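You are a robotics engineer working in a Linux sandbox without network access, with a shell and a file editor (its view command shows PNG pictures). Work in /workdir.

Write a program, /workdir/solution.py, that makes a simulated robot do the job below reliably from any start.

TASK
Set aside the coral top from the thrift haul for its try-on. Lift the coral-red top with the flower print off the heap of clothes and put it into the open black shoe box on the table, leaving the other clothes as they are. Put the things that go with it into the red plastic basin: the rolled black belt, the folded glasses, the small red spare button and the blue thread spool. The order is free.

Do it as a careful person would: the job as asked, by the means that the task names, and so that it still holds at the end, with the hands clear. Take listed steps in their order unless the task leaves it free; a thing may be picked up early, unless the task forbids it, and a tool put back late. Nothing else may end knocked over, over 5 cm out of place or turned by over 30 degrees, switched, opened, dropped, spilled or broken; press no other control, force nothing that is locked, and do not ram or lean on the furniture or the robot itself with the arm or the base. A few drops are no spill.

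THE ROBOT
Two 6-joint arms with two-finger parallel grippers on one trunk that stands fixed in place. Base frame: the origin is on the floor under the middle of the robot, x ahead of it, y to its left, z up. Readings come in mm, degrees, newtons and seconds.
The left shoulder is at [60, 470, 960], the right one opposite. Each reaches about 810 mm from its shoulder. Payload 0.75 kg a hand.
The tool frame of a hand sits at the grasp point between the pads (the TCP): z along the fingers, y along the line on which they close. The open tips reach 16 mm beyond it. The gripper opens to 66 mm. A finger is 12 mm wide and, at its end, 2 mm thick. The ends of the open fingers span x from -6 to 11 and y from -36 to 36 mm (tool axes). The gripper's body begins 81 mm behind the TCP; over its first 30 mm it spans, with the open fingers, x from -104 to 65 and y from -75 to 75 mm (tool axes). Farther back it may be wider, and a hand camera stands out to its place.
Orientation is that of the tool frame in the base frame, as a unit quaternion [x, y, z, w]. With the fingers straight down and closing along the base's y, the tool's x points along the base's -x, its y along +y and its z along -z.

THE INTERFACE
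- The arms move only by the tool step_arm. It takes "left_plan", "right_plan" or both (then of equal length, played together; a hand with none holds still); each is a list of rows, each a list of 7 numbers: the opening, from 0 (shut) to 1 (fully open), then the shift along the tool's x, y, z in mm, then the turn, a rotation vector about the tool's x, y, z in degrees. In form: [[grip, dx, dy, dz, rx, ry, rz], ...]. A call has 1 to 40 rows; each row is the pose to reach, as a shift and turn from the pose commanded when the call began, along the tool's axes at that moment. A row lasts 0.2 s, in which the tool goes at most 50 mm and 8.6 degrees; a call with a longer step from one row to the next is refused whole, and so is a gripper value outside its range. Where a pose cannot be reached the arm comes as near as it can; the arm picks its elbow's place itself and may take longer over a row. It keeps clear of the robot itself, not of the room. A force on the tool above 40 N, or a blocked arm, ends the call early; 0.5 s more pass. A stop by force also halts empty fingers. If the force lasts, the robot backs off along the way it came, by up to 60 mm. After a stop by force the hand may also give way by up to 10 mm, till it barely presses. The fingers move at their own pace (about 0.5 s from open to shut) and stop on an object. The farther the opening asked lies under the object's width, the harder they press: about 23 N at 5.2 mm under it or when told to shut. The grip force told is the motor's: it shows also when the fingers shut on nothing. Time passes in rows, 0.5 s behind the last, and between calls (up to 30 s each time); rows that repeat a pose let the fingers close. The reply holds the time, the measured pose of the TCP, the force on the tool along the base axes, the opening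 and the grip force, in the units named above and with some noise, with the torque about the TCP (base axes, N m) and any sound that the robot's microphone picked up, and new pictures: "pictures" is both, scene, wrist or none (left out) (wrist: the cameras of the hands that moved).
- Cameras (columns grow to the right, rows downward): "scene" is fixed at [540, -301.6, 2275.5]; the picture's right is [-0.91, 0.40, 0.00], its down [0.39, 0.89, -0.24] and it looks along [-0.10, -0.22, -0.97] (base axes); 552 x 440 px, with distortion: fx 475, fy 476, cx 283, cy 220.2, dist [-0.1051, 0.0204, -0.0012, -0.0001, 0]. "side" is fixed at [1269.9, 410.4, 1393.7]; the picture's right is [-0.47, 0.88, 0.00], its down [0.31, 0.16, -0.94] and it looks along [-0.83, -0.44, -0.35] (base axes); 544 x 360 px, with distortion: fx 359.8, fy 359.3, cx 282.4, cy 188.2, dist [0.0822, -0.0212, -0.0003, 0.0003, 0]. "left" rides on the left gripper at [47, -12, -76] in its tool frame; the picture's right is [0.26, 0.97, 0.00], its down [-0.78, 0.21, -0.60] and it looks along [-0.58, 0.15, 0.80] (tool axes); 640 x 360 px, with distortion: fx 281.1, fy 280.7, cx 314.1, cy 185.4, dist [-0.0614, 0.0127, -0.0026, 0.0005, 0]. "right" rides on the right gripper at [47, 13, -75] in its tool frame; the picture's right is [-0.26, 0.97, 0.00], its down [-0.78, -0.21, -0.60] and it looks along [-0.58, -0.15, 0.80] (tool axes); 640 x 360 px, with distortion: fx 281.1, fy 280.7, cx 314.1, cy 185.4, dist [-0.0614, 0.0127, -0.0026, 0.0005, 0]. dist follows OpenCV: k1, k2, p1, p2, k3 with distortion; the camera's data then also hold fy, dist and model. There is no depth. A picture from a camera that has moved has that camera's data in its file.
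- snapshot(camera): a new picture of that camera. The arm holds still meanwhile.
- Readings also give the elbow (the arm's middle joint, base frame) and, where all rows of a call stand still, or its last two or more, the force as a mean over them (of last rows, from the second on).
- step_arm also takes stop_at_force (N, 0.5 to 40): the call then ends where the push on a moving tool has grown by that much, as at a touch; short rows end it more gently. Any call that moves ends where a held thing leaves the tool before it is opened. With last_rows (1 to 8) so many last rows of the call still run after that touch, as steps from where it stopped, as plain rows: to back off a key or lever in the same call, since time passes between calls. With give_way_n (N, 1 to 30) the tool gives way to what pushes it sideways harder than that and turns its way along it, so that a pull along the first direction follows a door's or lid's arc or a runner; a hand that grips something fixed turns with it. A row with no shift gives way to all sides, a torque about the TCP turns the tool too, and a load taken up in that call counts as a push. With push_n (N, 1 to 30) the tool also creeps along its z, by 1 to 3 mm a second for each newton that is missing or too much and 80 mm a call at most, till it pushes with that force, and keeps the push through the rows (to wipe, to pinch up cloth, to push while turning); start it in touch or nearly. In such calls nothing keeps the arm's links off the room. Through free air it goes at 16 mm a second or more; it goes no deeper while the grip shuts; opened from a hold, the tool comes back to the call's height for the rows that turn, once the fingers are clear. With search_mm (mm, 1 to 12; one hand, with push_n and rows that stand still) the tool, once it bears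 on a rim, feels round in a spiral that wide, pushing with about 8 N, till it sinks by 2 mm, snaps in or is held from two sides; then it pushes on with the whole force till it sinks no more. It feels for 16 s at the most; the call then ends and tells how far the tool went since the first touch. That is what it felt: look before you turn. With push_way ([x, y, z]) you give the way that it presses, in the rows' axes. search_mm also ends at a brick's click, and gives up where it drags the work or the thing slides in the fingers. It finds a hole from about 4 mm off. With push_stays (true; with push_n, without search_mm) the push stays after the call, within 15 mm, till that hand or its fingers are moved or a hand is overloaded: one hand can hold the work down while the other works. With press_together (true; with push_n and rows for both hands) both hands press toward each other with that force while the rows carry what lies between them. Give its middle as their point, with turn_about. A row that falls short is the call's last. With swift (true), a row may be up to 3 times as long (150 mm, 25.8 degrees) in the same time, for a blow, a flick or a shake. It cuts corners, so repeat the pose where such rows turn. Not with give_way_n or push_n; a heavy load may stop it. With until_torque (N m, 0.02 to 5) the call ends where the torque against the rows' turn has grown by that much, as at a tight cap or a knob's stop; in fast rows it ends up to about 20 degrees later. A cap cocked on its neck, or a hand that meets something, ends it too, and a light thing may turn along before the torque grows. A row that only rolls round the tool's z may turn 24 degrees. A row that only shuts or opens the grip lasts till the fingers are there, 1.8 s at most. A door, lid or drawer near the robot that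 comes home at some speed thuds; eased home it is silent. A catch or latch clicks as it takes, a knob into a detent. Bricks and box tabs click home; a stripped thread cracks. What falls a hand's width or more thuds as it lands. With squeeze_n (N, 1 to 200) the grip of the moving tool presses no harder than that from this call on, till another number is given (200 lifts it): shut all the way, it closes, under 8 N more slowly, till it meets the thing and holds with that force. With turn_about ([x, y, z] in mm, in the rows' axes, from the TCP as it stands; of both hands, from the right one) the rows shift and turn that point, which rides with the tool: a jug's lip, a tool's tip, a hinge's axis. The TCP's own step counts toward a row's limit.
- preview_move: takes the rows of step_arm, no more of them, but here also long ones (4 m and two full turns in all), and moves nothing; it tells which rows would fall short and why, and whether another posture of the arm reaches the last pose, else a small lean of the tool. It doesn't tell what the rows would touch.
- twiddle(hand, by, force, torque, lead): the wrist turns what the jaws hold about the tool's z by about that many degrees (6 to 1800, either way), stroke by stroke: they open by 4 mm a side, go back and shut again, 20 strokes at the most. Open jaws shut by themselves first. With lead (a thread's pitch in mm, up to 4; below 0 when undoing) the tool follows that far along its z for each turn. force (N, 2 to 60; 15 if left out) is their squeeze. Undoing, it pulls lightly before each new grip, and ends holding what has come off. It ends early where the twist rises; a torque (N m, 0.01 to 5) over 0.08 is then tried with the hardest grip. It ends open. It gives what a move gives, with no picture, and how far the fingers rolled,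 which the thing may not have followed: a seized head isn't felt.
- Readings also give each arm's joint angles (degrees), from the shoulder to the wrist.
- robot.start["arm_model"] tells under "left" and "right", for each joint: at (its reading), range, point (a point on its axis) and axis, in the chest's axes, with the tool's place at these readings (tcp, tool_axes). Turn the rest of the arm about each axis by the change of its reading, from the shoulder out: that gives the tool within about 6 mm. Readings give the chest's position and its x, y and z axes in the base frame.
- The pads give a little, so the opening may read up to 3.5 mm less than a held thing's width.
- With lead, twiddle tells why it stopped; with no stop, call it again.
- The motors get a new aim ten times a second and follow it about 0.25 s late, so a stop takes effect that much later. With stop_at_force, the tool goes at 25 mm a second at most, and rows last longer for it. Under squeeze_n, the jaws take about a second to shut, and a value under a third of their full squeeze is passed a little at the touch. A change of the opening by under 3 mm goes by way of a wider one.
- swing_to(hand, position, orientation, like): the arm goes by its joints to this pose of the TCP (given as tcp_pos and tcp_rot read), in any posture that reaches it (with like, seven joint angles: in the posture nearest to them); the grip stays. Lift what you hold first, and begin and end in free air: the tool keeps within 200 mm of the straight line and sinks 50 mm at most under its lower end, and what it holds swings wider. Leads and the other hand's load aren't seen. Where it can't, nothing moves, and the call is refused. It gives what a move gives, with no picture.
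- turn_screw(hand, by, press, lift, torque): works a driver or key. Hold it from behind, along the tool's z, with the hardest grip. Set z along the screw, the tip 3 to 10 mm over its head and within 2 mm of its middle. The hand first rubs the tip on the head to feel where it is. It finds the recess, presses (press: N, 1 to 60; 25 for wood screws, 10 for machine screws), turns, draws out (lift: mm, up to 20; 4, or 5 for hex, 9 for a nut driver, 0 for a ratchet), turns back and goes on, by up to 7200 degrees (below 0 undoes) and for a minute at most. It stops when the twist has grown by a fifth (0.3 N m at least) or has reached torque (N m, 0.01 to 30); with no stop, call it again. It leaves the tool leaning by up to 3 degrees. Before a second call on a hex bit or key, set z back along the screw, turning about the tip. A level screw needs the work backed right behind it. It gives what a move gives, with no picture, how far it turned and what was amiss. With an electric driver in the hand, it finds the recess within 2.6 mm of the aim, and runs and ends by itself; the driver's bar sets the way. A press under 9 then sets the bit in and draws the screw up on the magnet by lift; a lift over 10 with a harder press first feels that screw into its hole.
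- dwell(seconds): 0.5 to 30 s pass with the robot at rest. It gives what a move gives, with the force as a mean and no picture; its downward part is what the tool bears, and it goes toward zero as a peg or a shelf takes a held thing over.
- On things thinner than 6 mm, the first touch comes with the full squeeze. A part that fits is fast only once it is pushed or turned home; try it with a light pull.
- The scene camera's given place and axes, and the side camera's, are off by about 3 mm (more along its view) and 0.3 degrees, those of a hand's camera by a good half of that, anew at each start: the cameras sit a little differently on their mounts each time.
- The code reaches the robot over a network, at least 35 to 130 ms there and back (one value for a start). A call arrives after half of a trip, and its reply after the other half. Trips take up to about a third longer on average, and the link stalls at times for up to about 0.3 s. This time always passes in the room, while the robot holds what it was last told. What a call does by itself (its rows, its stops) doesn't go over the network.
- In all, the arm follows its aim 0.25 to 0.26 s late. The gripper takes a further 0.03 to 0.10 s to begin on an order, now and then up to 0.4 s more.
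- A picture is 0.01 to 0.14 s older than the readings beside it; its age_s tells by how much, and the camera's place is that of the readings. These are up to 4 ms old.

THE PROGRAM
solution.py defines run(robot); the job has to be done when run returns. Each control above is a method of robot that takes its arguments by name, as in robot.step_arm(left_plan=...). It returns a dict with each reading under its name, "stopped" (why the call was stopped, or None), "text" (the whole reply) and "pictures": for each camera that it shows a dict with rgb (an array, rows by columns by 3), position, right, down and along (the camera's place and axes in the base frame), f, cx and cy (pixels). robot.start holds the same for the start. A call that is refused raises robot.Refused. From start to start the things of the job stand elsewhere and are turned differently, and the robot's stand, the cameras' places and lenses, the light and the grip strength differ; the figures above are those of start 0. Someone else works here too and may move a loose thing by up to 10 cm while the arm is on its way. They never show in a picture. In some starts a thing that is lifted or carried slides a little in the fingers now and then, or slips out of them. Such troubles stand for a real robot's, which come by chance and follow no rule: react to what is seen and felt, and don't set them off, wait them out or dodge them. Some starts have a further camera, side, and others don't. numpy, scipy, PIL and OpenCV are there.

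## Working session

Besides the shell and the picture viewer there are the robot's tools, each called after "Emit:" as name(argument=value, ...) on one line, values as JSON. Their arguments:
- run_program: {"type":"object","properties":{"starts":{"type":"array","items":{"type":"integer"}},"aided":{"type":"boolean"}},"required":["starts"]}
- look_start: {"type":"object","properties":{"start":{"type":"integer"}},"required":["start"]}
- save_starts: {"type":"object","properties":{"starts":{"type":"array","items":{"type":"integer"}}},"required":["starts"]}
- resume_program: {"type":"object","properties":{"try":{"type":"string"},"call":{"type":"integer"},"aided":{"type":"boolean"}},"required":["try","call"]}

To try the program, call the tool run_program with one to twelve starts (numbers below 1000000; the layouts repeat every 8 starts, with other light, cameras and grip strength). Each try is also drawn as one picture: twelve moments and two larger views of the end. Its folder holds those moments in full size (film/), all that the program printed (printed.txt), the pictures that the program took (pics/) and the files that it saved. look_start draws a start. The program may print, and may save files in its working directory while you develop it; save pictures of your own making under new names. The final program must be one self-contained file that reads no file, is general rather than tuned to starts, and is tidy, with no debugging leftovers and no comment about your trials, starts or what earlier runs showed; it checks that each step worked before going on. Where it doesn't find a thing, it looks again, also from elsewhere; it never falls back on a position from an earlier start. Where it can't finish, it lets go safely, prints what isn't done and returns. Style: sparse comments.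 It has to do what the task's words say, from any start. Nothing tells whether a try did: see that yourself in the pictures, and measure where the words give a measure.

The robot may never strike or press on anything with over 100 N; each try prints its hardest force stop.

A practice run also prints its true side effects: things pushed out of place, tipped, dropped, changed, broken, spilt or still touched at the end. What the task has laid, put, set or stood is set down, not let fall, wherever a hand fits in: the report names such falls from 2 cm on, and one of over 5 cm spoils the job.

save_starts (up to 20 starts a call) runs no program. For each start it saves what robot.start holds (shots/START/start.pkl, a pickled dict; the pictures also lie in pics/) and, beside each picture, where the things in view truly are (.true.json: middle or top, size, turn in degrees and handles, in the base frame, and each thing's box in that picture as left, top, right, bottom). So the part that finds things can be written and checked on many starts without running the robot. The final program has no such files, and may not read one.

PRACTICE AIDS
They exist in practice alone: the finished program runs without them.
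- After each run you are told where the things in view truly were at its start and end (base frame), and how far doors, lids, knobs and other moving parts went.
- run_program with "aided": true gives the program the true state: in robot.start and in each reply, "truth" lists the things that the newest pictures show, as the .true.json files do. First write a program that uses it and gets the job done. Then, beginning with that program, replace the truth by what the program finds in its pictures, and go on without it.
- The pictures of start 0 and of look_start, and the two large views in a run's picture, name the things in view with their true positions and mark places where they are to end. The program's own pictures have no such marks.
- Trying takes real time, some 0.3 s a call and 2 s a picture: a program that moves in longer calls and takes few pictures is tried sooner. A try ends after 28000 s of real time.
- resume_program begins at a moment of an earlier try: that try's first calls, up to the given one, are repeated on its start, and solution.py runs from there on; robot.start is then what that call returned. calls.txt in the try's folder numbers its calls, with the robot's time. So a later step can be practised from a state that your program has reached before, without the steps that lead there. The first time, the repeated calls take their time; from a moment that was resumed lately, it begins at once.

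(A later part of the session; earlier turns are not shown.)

```bash
cd /workdir && ls && wc -l src/*.py && cat src/a_geo.py src/b_see.py
```

```text
__pycache__
build.sh
pics
runs
shots
solution.py
src
src_v1
start0
w
   88 src/a_geo.py
  257 src/b_see.py
  234 src/c_arm.py
  129 src/d_plan.py
   53 src/dbg.py
  359 src/e_job.py
   20 src/p_survey.py
 1140 total
"""Puts the belt, button, spool and glasses into the basin, then the coral top into the shoe box."""
from dataclasses import dataclass, replace

import cv2
import numpy as np
from scipy.optimize import least_squares
from scipy.spatial.transform import Rotation as Rot

TABLE = 760.0
UP = np.array([0.0, 0.0, 1.0])
FULL_GAP, TIP = 66.0, 16.0
BASIN_RIM, BASIN_FLOOR, BASIN_RIM_Z, BASIN_FLOOR_Z = 91.5, 70.0, TABLE + 76, TABLE + 5
BOX_LENGTH, BOX_WIDTH, BOX_RIM_Z, BOX_FLOOR_Z = 311.0, 191.0, TABLE + 120, TABLE + 9
BELT_OUTER, BELT_HOLE, BELT_HEIGHT = 40.5, 15.0, 38.0


class Trouble(Exception):
    pass


# ---------------------------------------------------------------- geometry

def heading(angle):
    a = np.radians(angle)
    return np.stack([np.cos(a), np.sin(a), 0 * a], -1)


def bearing(v):
    return np.degrees(np.arctan2(v[..., 1], v[..., 0]))


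def wrap(angle):
    return (angle + 180) % 360 - 180


def length(v):
    return np.linalg.norm(v, axis=-1)


def apart(a, b):
    return length(np.asarray(a)[..., :2] - np.asarray(b)[..., :2])


def at_height(p, z):
    return np.array([p[0], p[1], z], float)


def turn(axis, angle):
    return Rot.from_rotvec(np.multiply.outer(angle, np.eye(3)['xyz'.index(axis)]), degrees=True).as_matrix()


def hand_frame(yaw, lean=0.0, side=0.0):
    """Fingers down, closing across yaw, leaning toward yaw and to its left."""
    return turn('z', yaw) @ turn('y', -lean) @ turn('x', side) @ np.diag([-1.0, 1.0, -1.0])


def ring(radius, z, n=28):
    return radius * heading(np.arange(n) * 360 / n) + z * UP


def drum(radius, low, high):
    return np.vstack([ring(radius, low), ring(radius, high)])


def finger_points(gap, sign, steps):
    tip = np.array([[-3.5, 0, TIP], [8.5, 0, TIP], [-3.5, 2.5, TIP], [8.5, 2.5, TIP]])
    knee = np.array([[-19, 0, -43], [23.6, 3, -43], [-19, 29, -43], [23.6, 29, -43]])
    root = np.array([[-22, 0, -74], [24, 3, -74], [-22, 30, -74], [24, 30, -74]])
    points = np.vstack([*np.linspace(tip, knee, steps), *np.linspace(knee, root, steps // 2 + 1)[1:]])
    return (points + [0, gap / 2, 0]) * [1, sign, 1]


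def slab(x0, x1, y0, y1, z):
    return np.array([[x, y, z] for x in np.linspace(x0, x1, int((x1 - x0) / 16) + 2) for y in np.linspace(y0, y1, int((y1 - y0) / 16) + 2)])


HAND_BODY = np.vstack([slab(-25, 25, -75, 75, -81), slab(-112, -40, -25, 25, -90), slab(-112, -112, -25, 25, -140),
                       slab(25, 65, -35, 35, -72), slab(65, 65, -35, 35, -120), ring(45, -200, 12)])


def hand_points(gap):
    """Points on the outside of the hand, in tool axes."""
    return np.vstack([finger_points(gap, 1, 9), finger_points(gap, -1, 9), HAND_BODY])


def carried(p, R, points):
    return p[..., None, :] + points @ np.swapaxes(R, -1, -2)


# ---------------------------------------------------------------- seeing

class View:
    """A picture, the place of its camera and the pixels that the robot leaves free."""

    def __init__(self, pic):
        self.rgb = pic['rgb'].astype(np.float32)
        self.eye = np.array(pic['position'], float)
        self.axes = np.array([pic['right'], pic['down'], pic['along']], float)
        self.lens = np.array([[pic['f'], 0, pic['cx']], [0, pic.get('fy', pic['f']), pic['cy']], [0, 0, 1]])
        self.dist = np.array(pic.get('dist', np.zeros(5)), float)
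        self.free = np.ones(self.rgb.shape[:2], np.uint8)
        self.tone = None

    def pixels(self, points):
        d = (points - self.eye) @ self.axes.T
        x, y = (d[..., i] / np.maximum(d[..., 2], 1e-3) for i in (0, 1))
        r2 = x * x + y * y
        k1, k2, p1, p2, k3 = self.dist
        k = 1 + r2 * (k1 + r2 * (k2 + r2 * k3))
        u = self.lens[0, 0] * (x * k + 2 * p1 * x * y + p2 * (r2 + 2 * x * x)) + self.lens[0, 2]
        v = self.lens[1, 1] * (y * k + 2 * p2 * x * y + p1 * (r2 + 2 * y * y)) + self.lens[1, 2]
        return np.where((r2 < 4)[..., None], np.stack([u, v], -1), np.nan)

    def hide(self, points, margin):
        uv = self.pixels(points)
        uv = uv[~np.isnan(uv[:, 0])]
        if len(uv) > 2:
            hull = cv2.convexHull(uv.round().astype(np.int32))
            cv2.fillConvexPoly(self.free, hull, 0)
            cv2.polylines(self.free, [hull], True, 0, 2 * margin + 1)

    def table_tone(self):
        colours = self.rgb[self.free > 0][::5]
        return np.median(colours[colours.min(1) >= np.median(colours.min(1))], 0)

    def plan(self, centre, n, step):
        """The picture laid on the level plane through centre: log colour against the table's, and where it is seen."""
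        offsets = np.arange(-n, n + 1) * step
        points = centre + np.stack([*np.meshgrid(offsets, offsets), np.zeros((2 * n + 1,) * 2)], -1)
        uv = np.nan_to_num(self.pixels(points), nan=-9).astype(np.float32)
        rgb = cv2.remap(self.rgb, uv, None, cv2.INTER_LINEAR, borderMode=cv2.BORDER_REPLICATE)
        seen = cv2.remap(self.free, uv, None, cv2.INTER_NEAREST) * (apart(points, self.eye) < 3 * (self.eye[2] - centre[2]))
        return np.log((rgb + 4) / (self.tone + 4)).astype(np.float32), seen.astype(np.float32)


def disc(radius):
    size = 2 * max(1, round(radius)) + 1
    return cv2.getStructuringElement(cv2.MORPH_ELLIPSE, (size, size))


def ramp(value, low, high):
    return np.clip((value - low) / (high - low), 0, 1)


def redness(c):
    return c[..., 0] - c[..., 1] - np.maximum(c[..., 1] - c[..., 2], 0)


def red(c, step):
    return ramp(redness(c), 0.25, 0.65)


def coral(c, step):
    return ramp(redness(c), 0.45, 0.85) * ramp(c[..., 0], -1.0, -0.6)


def blue(c, step):
    return ramp(c[..., 2] - c[..., 0], 0.6, 1.2) * ramp(c[..., 2], -1.0, -0.6)


def black(c, step):
    return ramp(-c[..., 0], 0.6, 1.1) * ramp(c[..., 2] - c[..., 0], -0.45, -0.1)


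def cardboard(c, step):
    return ramp(c[..., 1] - c[..., 2], 0.08, 0.25) * ramp(c[..., 1] - c[..., 2], 1.1, 0.8) * ramp(redness(c), 0.3, 0.1)


def fruit(c, step):
    return cv2.morphologyEx(ramp(c.max(-1) - c.min(-1), 0.6, 1.0) * ramp(c.max(-1), -0.9, -0.6), cv2.MORPH_OPEN, disc(9 / step))


def wire(c, step):
    shade = np.ascontiguousarray(c[..., 2])
    return ramp(cv2.morphologyEx(shade, cv2.MORPH_BLACKHAT, disc(5 / step)), 0.15, 0.6) * ramp(c[..., 0] - c[..., 2], 0.05, 0.3)


def edge(c, step):
    return ramp(cv2.morphologyEx(c.mean(-1), cv2.MORPH_GRADIENT, disc(3 / step)), 0.1, 0.5)


@dataclass
class Shape:
    """How a thing looks in one way of lying: convex parts with or without its colour, or wires."""
    pose: str
    colour: object
    level: float
    reach: float
    parts: tuple = ()
    wires: tuple = ()
    period: float = 0
    band: float = 6
    rim: tuple = ()

    def kernel(self, eye, place, yaw, step):
        n = int(self.reach / step)
        centre, spin = at_height(place, TABLE), turn('z', yaw)

        def cast(points):
            p = centre + points @ spin.T
            flat = eye + (p - eye) * ((eye[2] - TABLE - self.level) / (eye[2] - p[:, 2]))[:, None]
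            return np.round(16 * ((flat - centre)[:, :2] / step + n)).astype(np.int32)

        body = np.zeros((2 * n + 1,) * 2, np.uint8)
        for points, value in sorted(self.parts, key=lambda part: -length(centre + spin @ part[0].mean(0) - eye)):
            cv2.fillConvexPoly(body, cv2.convexHull(cast(points)), value, shift=4)
        for points in self.wires:
            cv2.polylines(body, [cast(points)], False, 1, max(1, round(3 / step)), shift=4)
        inside = (body - cv2.erode(body, disc(self.band / step))).astype(np.float32)
        outside = (cv2.dilate(body, disc(self.band / step)) - body).astype(np.float32)
        least = 60 / step ** 2
        return cv2.GaussianBlur(inside / max(inside.sum(), least) - outside / max(outside.sum(), least), (0, 0), 0.7)


@dataclass
class Thing:
    shape: Shape
    place: np.ndarray
    yaw: float = 0.0
    score: float = 0.0
    seen: float = 0.0
    tail: tuple = ()

    def points(self, local):
        return self.place + np.asarray(local, float) @ turn('z', self.yaw).T

    def body(self):
        """Points on the thing, in its own axes."""
        lines = [np.linspace(a, b, int(length(b - a) / 6) + 2)[1:] for w in self.shape.wires + self.tail for a, b in zip(w, w[1:])]
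        return np.vstack([points for points, _ in self.shape.parts] + [line - 2 * UP for line in lines])


def on_its_side(points, middle, radius):
    return (points - middle * UP) @ turn('y', 90.0).T + radius * UP


def glasses_wires():
    a = np.linspace(0, 2 * np.pi, 25)
    u, b = (np.sign(f) * np.abs(f) ** 0.7 for f in (np.cos(a), np.sin(a)))
    rims = [np.c_[side + 25.2 * u, -15.5 + 6 * b, 20.4 + 17.7 * b] for side in (-32.8, 32.8)]
    rest = ([[-8, -13, 29], [8, -13, 29]],
            [[-57, -12, 30], [-64.6, -8.4, 31], [-62, -1.9, 29], [25.6, 11.2, 24], [50, 9, 10]],
            [[57, -12, 30], [65.7, -8, 31], [64.4, 5.6, 25], [-34.6, 18.2, 19], [-52.6, 14, 6]])
    return rims + [np.array(w, float) for w in rest]


def glasses_shape(pose, roll):
    wires = [w @ turn('x', roll).T for w in glasses_wires()]
    every = np.vstack(wires)
    middle = (every.min(0) + every.max(0)) / 2
    wires = tuple(w - at_height(middle, every[:, 2].min() - 2) for w in wires)
    return Shape(pose, wire, 22, 105, wires=wires, period=360, band=4)


SPOOL_PARTS = ((drum(14, 0, 4), 0), (drum(12.5, 4, 39), 1), (drum(14, 39, 43), 0))
BOX_CORNERS = np.array([[1, 1, 0], [-1, 1, 0], [-1, -1, 0], [1, -1, 0]]) * [BOX_LENGTH / 2, BOX_WIDTH / 2, 0]
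BUCKLE = np.array([[39.8, -13.5, 2], [73, 0, 2], [73, 0, 36], [39.8, -13.5, 36]])
SHAPES = {
    'basin': [Shape('flat', red, 70, 170, ((np.vstack([ring(BASIN_RIM, 76, 48), ring(BASIN_FLOOR + 2, 0, 48)]), 1),), band=8)],
    'box': [Shape('flat', cardboard, 120, 210, ((BOX_CORNERS + 120 * UP, 1),), period=180, band=8,
                  rim=(Shape('flat', edge, 120, 210, wires=(BOX_CORNERS[[0, 1, 2, 3, 0]] + 120 * UP,), band=18),))],
    'button': [Shape('flat', red, 3, 30, ((drum(11, 0, 4), 1),))],
    'spool': [Shape('flat', blue, 22, 55, SPOOL_PARTS),
              Shape('rolling', blue, 14, 55, tuple((on_its_side(p, 21.5, 14), v) for p, v in SPOOL_PARTS), period=180)],
    'belt': [Shape('flat', black, 25, 95, ((drum(BELT_OUTER, 0, BELT_HEIGHT), 1),), band=8),
             Shape('rolling', black, 40, 110, ((on_its_side(drum(BELT_OUTER, 0, BELT_HEIGHT), 19, BELT_OUTER), 1),), period=180, band=8)],
    'glasses': [glasses_shape('flat', 0), glasses_shape('turned', 180), glasses_shape('face', 108), glasses_shape('back', -75)],
    'buckle': [Shape(pose, wire, 20, 110, wires=(BUCKLE * [1, s, 1],), period=360, band=4) for pose, s in (('flat', 1), ('turned', -1))],
}


def summit(row, i):
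    if not 0 < i < len(row) - 1:
        return i
    return i + 0.5 * (row[i - 1] - row[i + 1]) / min(row[i - 1] - 2 * row[i] + row[i + 1], -1e-9)


def slide(views, shape, near, span, yaws, step):
    """Slides a shape over the views; the score is its colour inside its outline less that outside."""
    m, n = int(span / step), int(shape.reach / step)
    layers = []
    for view in views:
        colours, seen = view.plan(at_height(near, TABLE + shape.level), m + n, step)
        for look in (shape, *shape.rim) if seen.any() else ():
            layers.append((view.eye, ((look.colour(colours, step) - (0 if look.wires else 0.5)) * seen).astype(np.float32), seen, look))
    best, top = Thing(shape, at_height(near, TABLE)), -np.inf
    for yaw in yaws if layers else ():
        kernels = [look.kernel(eye, near, yaw, step) for eye, _, _, look in layers]
        fit = sum(cv2.matchTemplate(layer[1], k, cv2.TM_CCORR) for layer, k in zip(layers, kernels))
        row, col = np.unravel_index(fit.argmax(), fit.shape)
        if fit[row, col] > top:
            top = fit[row, col]
            seen = sum((layer[2][row:row + len(k), col:col + len(k)] * abs(k)).sum() / abs(k).sum().clip(1e-6) for layer, k in zip(layers, kernels))
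            shift = step * np.array([summit(fit[row], col) - m, summit(fit[:, col], row) - m, 0])
            best = Thing(shape, at_height(near, TABLE) + shift, yaw, top / max(seen, 0.5), seen)
    return best


def locate(views, name, near, span, step=1.0):
    """The best fit of a thing within span of a place; its usual way of lying wins a close call."""
    fits = []
    for shape in SHAPES[name]:
        fit = slide(views, shape, near, span, np.arange(0, shape.period or 1, 7.5), 2 * step)
        if span > 30:
            fit = slide(views, shape, fit.place, 16 * step, fit.yaw + np.arange(-10, 11, 5) if shape.period else [0], 2 * step)
        fit = slide(views, shape, fit.place, 5 * step, fit.yaw + np.arange(-6, 7, 1.5) if shape.period else [0], step)
        fits.append(fit)
        if fit.score > GOOD[name][1]:
            break
    return max(fits, key=lambda fit: fit.score + 0.05 * (fit.shape.pose == 'flat'))


# Scores from which a fit counts, and from which no other way of lying need be tried; area of the colour in mm^2.
GOOD = {'basin': (0.3, 0), 'box': (0.2, 0), 'button': (0.35, 0), 'spool': (0.3, 0.6), 'belt': (0.45, 0.7),
        'glasses': (0.25, 0.5), 'buckle': (0.1, 1)}
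AREA = {'basin': (9000, 45000), 'box': (15000, 110000), 'button': (100, 900), 'spool': (60, 2200), 'belt': (2200, 11000), 'glasses': (700, 9000)}


def blobs(view, colour, centre, span, step, join):
    """Patches of a colour on the level plane through centre, each as the places of its cells."""
    n = int(span / step)
    colours, seen = view.plan(centre, n, step)
    mask = cv2.morphologyEx((colour(colours, step) * seen > 0.5).astype(np.uint8), cv2.MORPH_CLOSE, disc(join / step))
    count, labels, stats, _ = cv2.connectedComponentsWithStats(mask)
    found = []
    for i in range(1, count):
        x, y, w, h, area = stats[i]
        if area * step ** 2 >= 50:
            rows, cols = np.nonzero(labels[y:y + h, x:x + w] == i)
            found.append(centre + step * np.c_[cols + x - n, rows + y - n, 0 * rows])
    return found


def search(views, name, centre, span, allowed=lambda place: True, step=1.0):
    """The best fit of a thing among all patches of its colour and size, or None."""
    shape, tried, fits = SHAPES[name][0], [], []
    for view in views:
        for cells in blobs(view, shape.colour, at_height(centre, TABLE + shape.level), span, 2 * step, 8 if shape.wires else 3):
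            place = cells.mean(0)
            if AREA[name][0] < len(cells) * 4 * step ** 2 < AREA[name][1] and allowed(place) and all(apart(place, p) > 0.25 * shape.reach for p in tried):
                tried.append(place)
                fits.append(locate(views, name, place, 0.6 * shape.reach, step))
    fits = [fit for fit in fits if fit.score > GOOD[name][0] and allowed(fit.place)]
    return max(fits, key=lambda fit: fit.score * min(fit.seen, 2) ** 0.5, default=None)
```

```bash
cd /workdir && cat src/c_arm.py src/d_plan.py
```

```text
# ---------------------------------------------------------------- the arm

def divided(poses, distance, angle):
    """The steps from the first pose through the others, none longer than distance or angle."""
    steps = []
    for (p0, R0), (p1, R1) in zip(poses, poses[1:]):
        spin = Rot.from_matrix(R0.T @ R1).as_rotvec(degrees=True)
        n = int(max(length(p1 - p0) / distance, length(spin) / angle)) + 1
        steps += [(p0 + (p1 - p0) * k / n, R0 @ Rot.from_rotvec(spin * k / n, degrees=True).as_matrix()) for k in range(1, n + 1)]
    return steps


class Arm:
    """One arm. Its methods take true poses; the readings are corrected by what calibrate() found."""

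    def __init__(self, robot, side):
        self.robot, self.side, self.reply = robot, side, robot.start
        model = robot.start['arm_model'][side]
        joints = np.array([*np.array(model['point'])[[1, 3, 5]], model['tcp']], float)
        self.shoulder = joints[0] + robot.start['chest position']
        self.upper, self.fore, self.hand = length(np.diff(joints, axis=0))
        self.error = np.zeros(6)
        self.datum = self.joints(*self.from_polar([0, 480, TABLE + 60, 0, 0, 0]))
        self.aim = self.reading()
        self.aim_known = True
        self.opening = FULL_GAP
        self.tone = None

    def reading(self, reply=None):
        reply = reply or self.reply
        return np.array(reply[self.side + '_tcp_pos'], float), Rot.from_quat(reply[self.side + '_tcp_rot']).as_matrix()

    @property
    def gap(self):
        return self.reply[self.side + '_finger_gap']

    def joints(self, p, R):
        """The six joint angles for poses; shoulder, elbow and wrist bend downward."""
        d = p - self.hand * R[..., 2] - self.shoulder
        far = length(d)
        elbow = np.arccos(np.clip((far ** 2 - self.upper ** 2 - self.fore ** 2) / (2 * self.upper * self.fore), -1, 1))
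        dip = -np.arcsin(d[..., 2] / far) - np.arctan2(self.fore * np.sin(elbow), self.upper + self.fore * np.cos(elbow))
        W = turn('y', -np.degrees(dip + elbow)) @ turn('z', -bearing(d)) @ R @ turn('y', -90.0)
        wrist = np.arctan2(W[..., 1, 0], -W[..., 2, 0]), np.arccos(np.clip(W[..., 0, 0], -1, 1)), np.arctan2(W[..., 0, 1], W[..., 0, 2])
        return np.degrees(np.stack([np.arctan2(d[..., 1], d[..., 0]), dip, elbow, *wrist], -1))

    def frame(self, q):
        upper = turn('z', q[..., 0]) @ turn('y', q[..., 1])
        fore = upper @ turn('y', q[..., 2])
        R = fore @ turn('x', q[..., 3]) @ turn('y', q[..., 4]) @ turn('x', q[..., 5]) @ turn('y', 90.0)
        return self.shoulder + self.upper * upper[..., 0] + self.fore * fore[..., 0] + self.hand * R[..., 2], R

    def base_shift(self, error):
        return self.frame(self.datum)[0] - self.frame(self.datum + np.r_[0, error[:5]])[0] + error[5] * UP

    def as_true(self, p, R, error=None):
        error = self.error if error is None else error
        p, R = self.frame(self.joints(p, R) + np.r_[0, error[:5]])
        return p + self.base_shift(error), R

    def joints_for(self, p, R):
        """What the joints read when the hand truly is at a pose."""
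        return self.joints(p - self.base_shift(self.error), R) - np.r_[0, self.error[:5]]

    def pose(self):
        return self.as_true(*self.reading())

    def slack(self, p, R):
        """How many degrees poses lie inside the arm's limits."""
        q = self.joints_for(p, R)[..., 1:]
        return np.minimum(q - [-105, 20, -80, 16, -160], [-11, 143, 80, 120, 160] - q).min(-1)

    def view(self, reply=None, load=None):
        reply = reply or self.reply
        view, (p, R) = View(reply['pictures'][self.side]), self.reading(reply)
        gap = reply[self.side + '_finger_gap']
        roots = np.mgrid[-30:25:12j, gap / 2:gap / 2 + 50:12j, -74:-45:4j].reshape(3, -1).T
        for sign in (1, -1):
            view.hide(p + finger_points(gap, sign, 40) @ R.T, 7)
            view.hide(p + roots * [1, sign, 1] @ R.T, 7)
        if load is not None:
            view.hide(p + load @ R.T, 12)
        true_p, true_R = self.as_true(p, R)
        view.eye, view.axes, view.tone = true_p + (view.eye - p) @ R @ true_R.T, view.axes @ R @ true_R.T, self.tone
        return view

    def look(self, load=None):
        self.reply = {**self.reply, 'pictures': self.robot.snapshot(camera=self.side)['pictures']}
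        return self.view(load=load)

    def hide_from(self, view):
        p, R = self.reading()
        joints = self.shoulder, np.array(self.reply[self.side + '_elbow']), p - self.hand * R[:, 2]
        ball = np.vstack([ring(55, 0, 8), 55 * UP, -55 * UP])
        for a, b in zip(joints, joints[1:]):
            view.hide(np.vstack([a + ball, b + ball]), 2)
        view.hide(p + hand_points(FULL_GAP) @ R.T, 3)

    def play(self, aims, **options):
        """Leads the commanded pose through aims."""
        steps = divided([self.aim, *aims], 49, 8.5)
        for first in range(0, len(steps), 40):
            chunk, (p0, R0) = steps[first:first + 40], self.aim
            rows = [[float(x) for x in (self.opening / FULL_GAP, *R0.T @ (p - p0), *Rot.from_matrix(R0.T @ R).as_rotvec(degrees=True))] for p, R in chunk]
            self.reply = self.robot.step_arm(**{self.side + '_plan': rows}, **options)
            self.aim = chunk[-1]
            self.aim_known &= 'out of reach' not in self.reply['text']
            if self.reply['stopped']:
                self.aim, self.aim_known = self.reading(), 'now the measured one' in self.reply['text']
                raise Trouble(self.reply['stopped'])

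    def lead(self, poses, pace=15.0, **options):
        """Takes the hand through poses. The command runs ahead of each joint by what friction will hold it back."""
        last = self.joints(*self.reading())
        lag, aims = wrap(last - self.joints(*self.aim)), []
        for p, R in divided([self.pose(), *poses], pace, 7.5):
            q, reach = self.joints_for(p, R), apart(p - 0.7 * self.hand * R[:, 2], self.shoulder)
            step = wrap(q - last)
            rising, falling = np.array([[-0.1, reach / 400 - 1.3, -0.5, 0, 0, -0.2], [0.1, reach / 150 - 0.9, 0.3, 0.4, 0.45, 0.2]])
            gain = np.where(step > 0, rising, falling) - lag
            reverses = (lag - (rising + falling) / 2) * step > 0
            change = np.where(reverses, gain * 0.85 * (abs(step) > 0.15), gain * np.minimum(abs(step) / 15, 1))
            lag = lag + change
            aims += [self.frame(last - lag)] * int(abs(change).max() > 0.8) + [self.frame(q - lag)]
            last = q
        self.play(aims + aims[-1:] * (3 if 'pictures' in options else 1), **options)

    def grip(self, opening, **options):
        """Sets the fingers; a jolt that stops them on the way is followed by a second try."""
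        self.opening = float(np.clip(opening, 1.3, FULL_GAP))
        try:
            self.play([self.aim], **options)
        except Trouble:
            self.play([self.aim], **options)

    def polar(self, p, R):
        """A pose as bearing, radius and height about the shoulder, then tilt and spin as seen along that bearing."""
        d = p - self.shoulder
        local = turn('z', -bearing(d)) @ R
        axis = np.cross(-UP, local[:, 2])
        tilt = axis / max(length(axis), 1e-9) * np.degrees(np.arccos(np.clip(-local[2, 2], -1, 1)))
        flat = Rot.from_rotvec(-tilt, degrees=True).apply(-local[:, 0])
        return np.array([bearing(d), np.hypot(d[0], d[1]), p[2], tilt[0], tilt[1], bearing(flat)])

    def from_polar(self, q):
        R = turn('z', q[0]) @ Rot.from_rotvec([q[3], q[4], 0], degrees=True).as_matrix() @ hand_frame(q[5])
        return at_height(self.shoulder + q[1] * heading(q[0]), q[2]), R

    def within_reach(self, q):
        """The pose for polar coordinates, drawn in toward the shoulder if the arm is too short for it."""
        p, R = self.from_polar(q)
        while self.joints_for(p, R)[2] < 16 and apart(p, self.shoulder) > 200:
            p = p - heading(q[0])
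        return p, R

    def leg(self, a, b, pace=42.0):
        d = abs(b - a)
        n = int(np.ceil(1.05 * max(np.hypot(np.radians(d[0]) * max(a[1], b[1]), np.hypot(d[1], d[2])) / pace, (d[0] + length(d[3:])) / 7.5)))
        return [self.within_reach(q) for q in np.linspace(a, b, n + 1)[1:]]

    def travel(self, stations, pace=42.0, **options):
        """Goes round the shoulder through polar stations, with a short halt at each."""
        poses = []
        for a, b in zip([self.polar(*self.pose()), *stations], stations):
            leg = self.leg(np.array(a, float), np.array(b, float), pace)
            poses += leg + leg[-1:]
        self.lead(poses[:-1] or [self.pose()], pace, **options)

    def rise(self, height, pace=15.0, **options):
        self.travel([self.polar(*self.pose()) + [0, 0, height, 0, 0, 0]], pace, **options)

    def regain_aim(self):
        """Rises into free air, where a swing sets the commanded pose anew."""
        self.rise(np.clip(TABLE + 200 - self.pose()[0][2], 5, 130))
        p, R = self.within_reach(self.polar(*self.reading()) + [0, -8, 15, 0, 0, 0])
        self.reply = self.robot.swing_to(hand=self.side, position=p.tolist(), orientation=Rot.from_matrix(R).as_quat().tolist(),
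                                         like=list(self.reply[self.side + '_joint angles']))
        self.aim, self.aim_known = (p, R), True

    def calibrate(self, replies):
        """Finds the joints' offsets and the table's height at which the table's grain agrees between pictures."""
        self.tone = np.median([self.view(reply).table_tone() for reply in replies], 0)
        p, R = (np.array(part) for part in zip(*map(self.reading, replies)))
        raw = [View(reply['pictures'][self.side]) for reply in replies]
        mounts, sights = np.einsum('nj,njk->nk', [v.eye for v in raw] - p, R), [v.axes for v in raw] @ R
        centre = at_height((p - 80 * R[..., 0]).mean(0), TABLE)

        def misfit(error, first, second, rays, others):
            true_p, true_R = self.as_true(p, R, error)
            eyes, axes = true_p + np.einsum('njk,nk->nj', true_R, mounts), sights @ np.swapaxes(true_R, 1, 2)
            d = np.einsum('nj,njk->nk', rays, axes[first])
            q = np.einsum('njk,nk->nj', axes[second], eyes[first] + d * (TABLE - eyes[first, 2:]) / d[:, 2:] - eyes[second])
            return np.r_[raw[0].lens[0, 0] * (q[:, :2] / q[:, 2:] - others[:, :2] / others[:, 2:]).ravel(), np.tile(error * PRIOR, 100)]

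        for span in (20, 10, 4):
            views = [self.view(reply) for reply in replies]
            grains = [grain(view, centre) for view in views]
            ties = [(i, j, views[i].axes @ (centre + here - views[i].eye), views[j].axes @ (centre + there - views[j].eye))
                    for i, j in np.ndindex(len(views), len(views)) if i != j for here, there in tie_points(grains[i], grains[j], span)]
            if len(ties) < 20:
                return 0
            ties = [np.array(column) for column in zip(*ties)]
            self.error = least_squares(misfit, self.error, loss='soft_l1', f_scale=span / 12, args=ties).x
        return int((abs(misfit(self.error, *ties)[:2 * len(ties[0])]) < 0.6).sum()) // 2


PRIOR = np.array([0.6, 0.6, 0.02, 0.02, 0.02, 0.04])
GRAIN_STEP, GRAIN_CELLS = 1.5, 260


def grain(view, centre):
    """The fine pattern of the bare table, and where it is seen."""
    colours, seen = view.plan(centre, GRAIN_CELLS, GRAIN_STEP)
    smooth = cv2.GaussianBlur(colours, (0, 0), 1)
    bare = (smooth.max(-1) - smooth.min(-1) < 0.25) & (smooth.mean(-1) > -0.6) & (smooth.mean(-1) < 0.3)
    bare = cv2.erode(bare * seen, disc(3))
    shade = smooth.mean(-1)
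    return (shade - cv2.GaussianBlur(shade * bare, (0, 0), 5) / (cv2.GaussianBlur(bare, (0, 0), 5) + 1e-4)) * bare, bare


def tie_points(first, second, span, half=16):
    (a, a_seen), (b, b_seen) = first, second
    cells = range(half + span, len(a) - half - span, 22)
    for i in cells:
        for j in cells:
            patch = np.s_[i - half:i + half, j - half:j + half]
            if a_seen[i, j] and b_seen[i, j] and a_seen[patch].mean() > 0.85 and b_seen[patch].mean() > 0.7:
                fit = cv2.matchTemplate(b[i - half - span:i + half + span, j - half - span:j + half + span], a[patch], cv2.TM_CCOEFF_NORMED)
                row, col = np.unravel_index(fit.argmax(), fit.shape)
                if fit[row, col] > 0.6 and 0 < row < 2 * span and 0 < col < 2 * span:
                    here = np.array([j - GRAIN_CELLS, i - GRAIN_CELLS, 0])
                    yield GRAIN_STEP * here, GRAIN_STEP * (here + [summit(fit[row], col) - span, summit(fit[:, col], row) - span, 0])


# ---------------------------------------------------------------- planning

class Ground:
    """A map of how high things stand on the table."""
    STEP, CELLS = 2.0, 480

    def __init__(self, centre):
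        self.origin = centre[:2] - self.STEP * self.CELLS
        self.maps = {0: np.full((2 * self.CELLS,) * 2, TABLE, np.float32)}

    def mask(self, points):
        cells = np.round(16 * (points[:, :2] - self.origin) / self.STEP).astype(np.int32)
        return cv2.fillConvexPoly(np.zeros(self.maps[0].shape, np.uint8), cv2.convexHull(cells), 1, shift=4) > 0

    def add(self, points, hole=None):
        mask = self.mask(points) if hole is None else self.mask(points) & ~self.mask(hole)
        self.maps[0][mask] = np.maximum(self.maps[0][mask], points[:, 2].max())

    def add_thing(self, name, thing):
        for line in thing.tail:
            self.add(thing.points(line + 2 * UP))
        hole = thing.points(ring(BELT_HOLE + 1, 0)) if name == 'belt' and thing.shape.pose == 'flat' else None
        self.add(thing.points(replace(thing, tail=()).body()), hole)

    def add_basin(self, place):
        x, y = (self.origin[i] + self.STEP * np.arange(2 * self.CELLS) - place[i] for i in (0, 1))
        r = np.hypot(x, y[:, None])
        inside = r < BASIN_RIM + 2
        self.maps[0][inside] = np.interp(r[inside], [BASIN_FLOOR, BASIN_RIM - 2], [BASIN_FLOOR_Z, BASIN_RIM_Z])

    def rise(self, points, margin):
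        """How far each set of points must go up to clear everything by margin sideways."""
        if margin not in self.maps:
            self.maps[margin] = cv2.dilate(self.maps[0], disc(margin / self.STEP))
        cells = np.clip(np.round((points[..., :2] - self.origin) / self.STEP), 0, 2 * self.CELLS - 1).astype(int)
        return (self.maps[margin][cells[..., 1], cells[..., 0]] - points[..., 2]).max(-1)


@dataclass
class Grips:
    """Poses of the hand in a thing's own axes, and what speaks against each."""
    p: np.ndarray
    R: np.ndarray
    cost: np.ndarray
    width: float
    opening: float
    parting: float

    def __getitem__(self, i):
        return replace(self, p=self.p[i], R=self.R[i], cost=self.cost[i])

    def on(self, place, yaw):
        spin = turn('z', yaw)
        return place + (spin @ self.p[..., None])[..., 0], spin @ self.R


def grips_for(name, thing):
    """The ways to take a thing; with its width, and the openings for taking it and for letting go."""
    pose, around, sides = thing.shape.pose, np.arange(0, 360, 15), [0]
    if name == 'button':
        spots, gaps, sides = [([0, 0, 0], yaw) for yaw in np.arange(0, 360, 10)], (21, 33, 29), [0, -4, 4]
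    elif name == 'spool' and pose == 'flat':
        spots, gaps = [([0, 0, 33], yaw) for yaw in around], (25, 48, 35)
    elif name == 'spool':
        spots, gaps, sides = [([0, 0, 14], yaw) for yaw in (0, 180)], (25, 48, 35), [0, -12, 12, -24, 24]
    elif name == 'belt' and pose == 'flat':
        spots, gaps = [(29 * heading(a) + 29 * UP, a + flip) for a in around[3:-2] for flip in (90, -90)], (33, 52, 44)
    elif name == 'belt':
        spots, gaps, sides = [([0, 0, 70], yaw) for yaw in (90, -90)], (38, 62, 50), [0, -10, 10]
    else:
        spots, gaps, sides = [([0, 0, 19], yaw) for yaw in (0, 180)], (42, 66, 62), [0, -6, 6, -12, 12, -18, 18, -26, 26]
    rows = [(*point, yaw, lean, side) for point, yaw in spots for lean in range(-25, 51, 5) for side in sides]
    *point, yaw, lean, side = np.array(rows, float).T
    R = hand_frame(yaw, lean, side)
    pad = np.tile([2.5, 0, TIP - 10], (len(R), 1))
    if name == 'button':
        pad[:, 0], pad[:, 2] = 2.5 + np.clip(0.3 * lean, -4.5, 4.5), TIP
    cost = 0.15 * abs(lean) + 0.3 * abs(side) if name != 'button' else 0.3 * abs(lean) + 1.5 * abs(side)
    grips = Grips(np.transpose(point) - np.einsum('njk,nk->nj', R, pad), R, cost, *gaps)
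    lowest = carried(grips.p, R, hand_points(grips.opening))[..., 2].min(-1)
    grips.p[:, 2] += -lowest if name == 'button' else np.maximum(5 - lowest, 0)
    return grips


def strain(arm, p, R, climb):
    """What speaks against poses that are entered from climb above: infinite where the arm can't take them."""
    slack = np.minimum(arm.slack(p, R), arm.slack(p + climb * UP, R))
    return np.where(slack > 0, 0.4 * np.maximum(12 - slack, 0), np.inf)


def pick_costs(arm, ground, thing, grips):
    p, R = grips.on(thing.place, thing.yaw)
    hand = carried(p, R, hand_points(grips.opening))
    touches = sum(weight * (ground.rise(hand, margin) > 0.5) for margin, weight in ((2, 1000), (6, 12), (10, 6), (18, 3)))
    return grips.cost + strain(arm, p, R, 70) + touches + 1.5 * (1 + (R[..., 0] * heading(bearing(p - arm.shoulder))).sum(-1))


def spots_in_basin(name, thing, basin, contents, outward):
    """Places and turns for a thing in the basin. The belt goes to one side, the glasses onto it, the rest beside it."""
    turns, belt = np.arange(0, 360, 10), contents.get('belt')
    if name == 'belt' and thing.shape.pose == 'flat':
        rows = [(*-22 * heading(outward + a)[:2], outward + a + 55 * s, 0.1 * abs(abs(wrap(a)) - 90)) for a in turns for s in (1, -1)]
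    elif name == 'glasses' and belt and belt.shape.pose == 'flat':
        rows = [(*share * (belt.place - basin)[:2], yaw, 10 * (1 - share)) for share in (1, 0.7) for yaw in turns]
    else:
        rows = [(x, y, yaw, 0.05 * abs(np.hypot(x, y) - 40)) for x in range(-48, 49, 4) for y in range(-48, 49, 4) for yaw in turns if np.hypot(x, y) < 50]
    rows = np.array(rows, float)
    return at_height(basin, BASIN_FLOOR_Z) + rows[:, :3] * [1, 1, 0], rows[:, 2], rows[:, 3]


def best_release(arm, ground, thing, grips, spots):
    """The grip and the spot that go best together: their cost, the grip's index, and the thing as it is let go."""
    places, yaws, costs = spots
    rests = np.maximum(ground.rise(carried(places, turn('z', yaws), thing.body()), 2), 0)
    costs = costs + sum(0.1 * np.maximum(ground.rise(carried(places, turn('z', yaws), thing.body()), margin) - rests, 0) for margin in (6, 10))
    order = np.argsort(rests + costs)
    keep = np.concatenate([order[yaws[order] == yaw][:12] for yaw in np.unique(yaws)])
    g, s = (a.ravel() for a in np.meshgrid(np.arange(len(grips.p)), keep))
    p, R = grips[g].on(places[s], yaws[s])
    total = grips.cost[g] + costs[s] + strain(arm, p, R, 75)
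    few = np.argsort(total + rests[s])[:2500]
    g, s, p, R, total = g[few], s[few], p[few], R[few], total[few]
    hand = carried(p, R, hand_points(grips.parting))
    rise = np.maximum(rests[s], ground.rise(hand, 2))
    total = total + rise + np.maximum(rise - rests[s] - 14, 0) + sum(0.15 * np.maximum(ground.rise(hand, margin) - rise, 0) for margin in (6, 10))
    i = total.argmin()
    return total[i], g[i], replace(thing, place=places[s[i]] + rise[i] * UP, yaw=yaws[s[i]])
```

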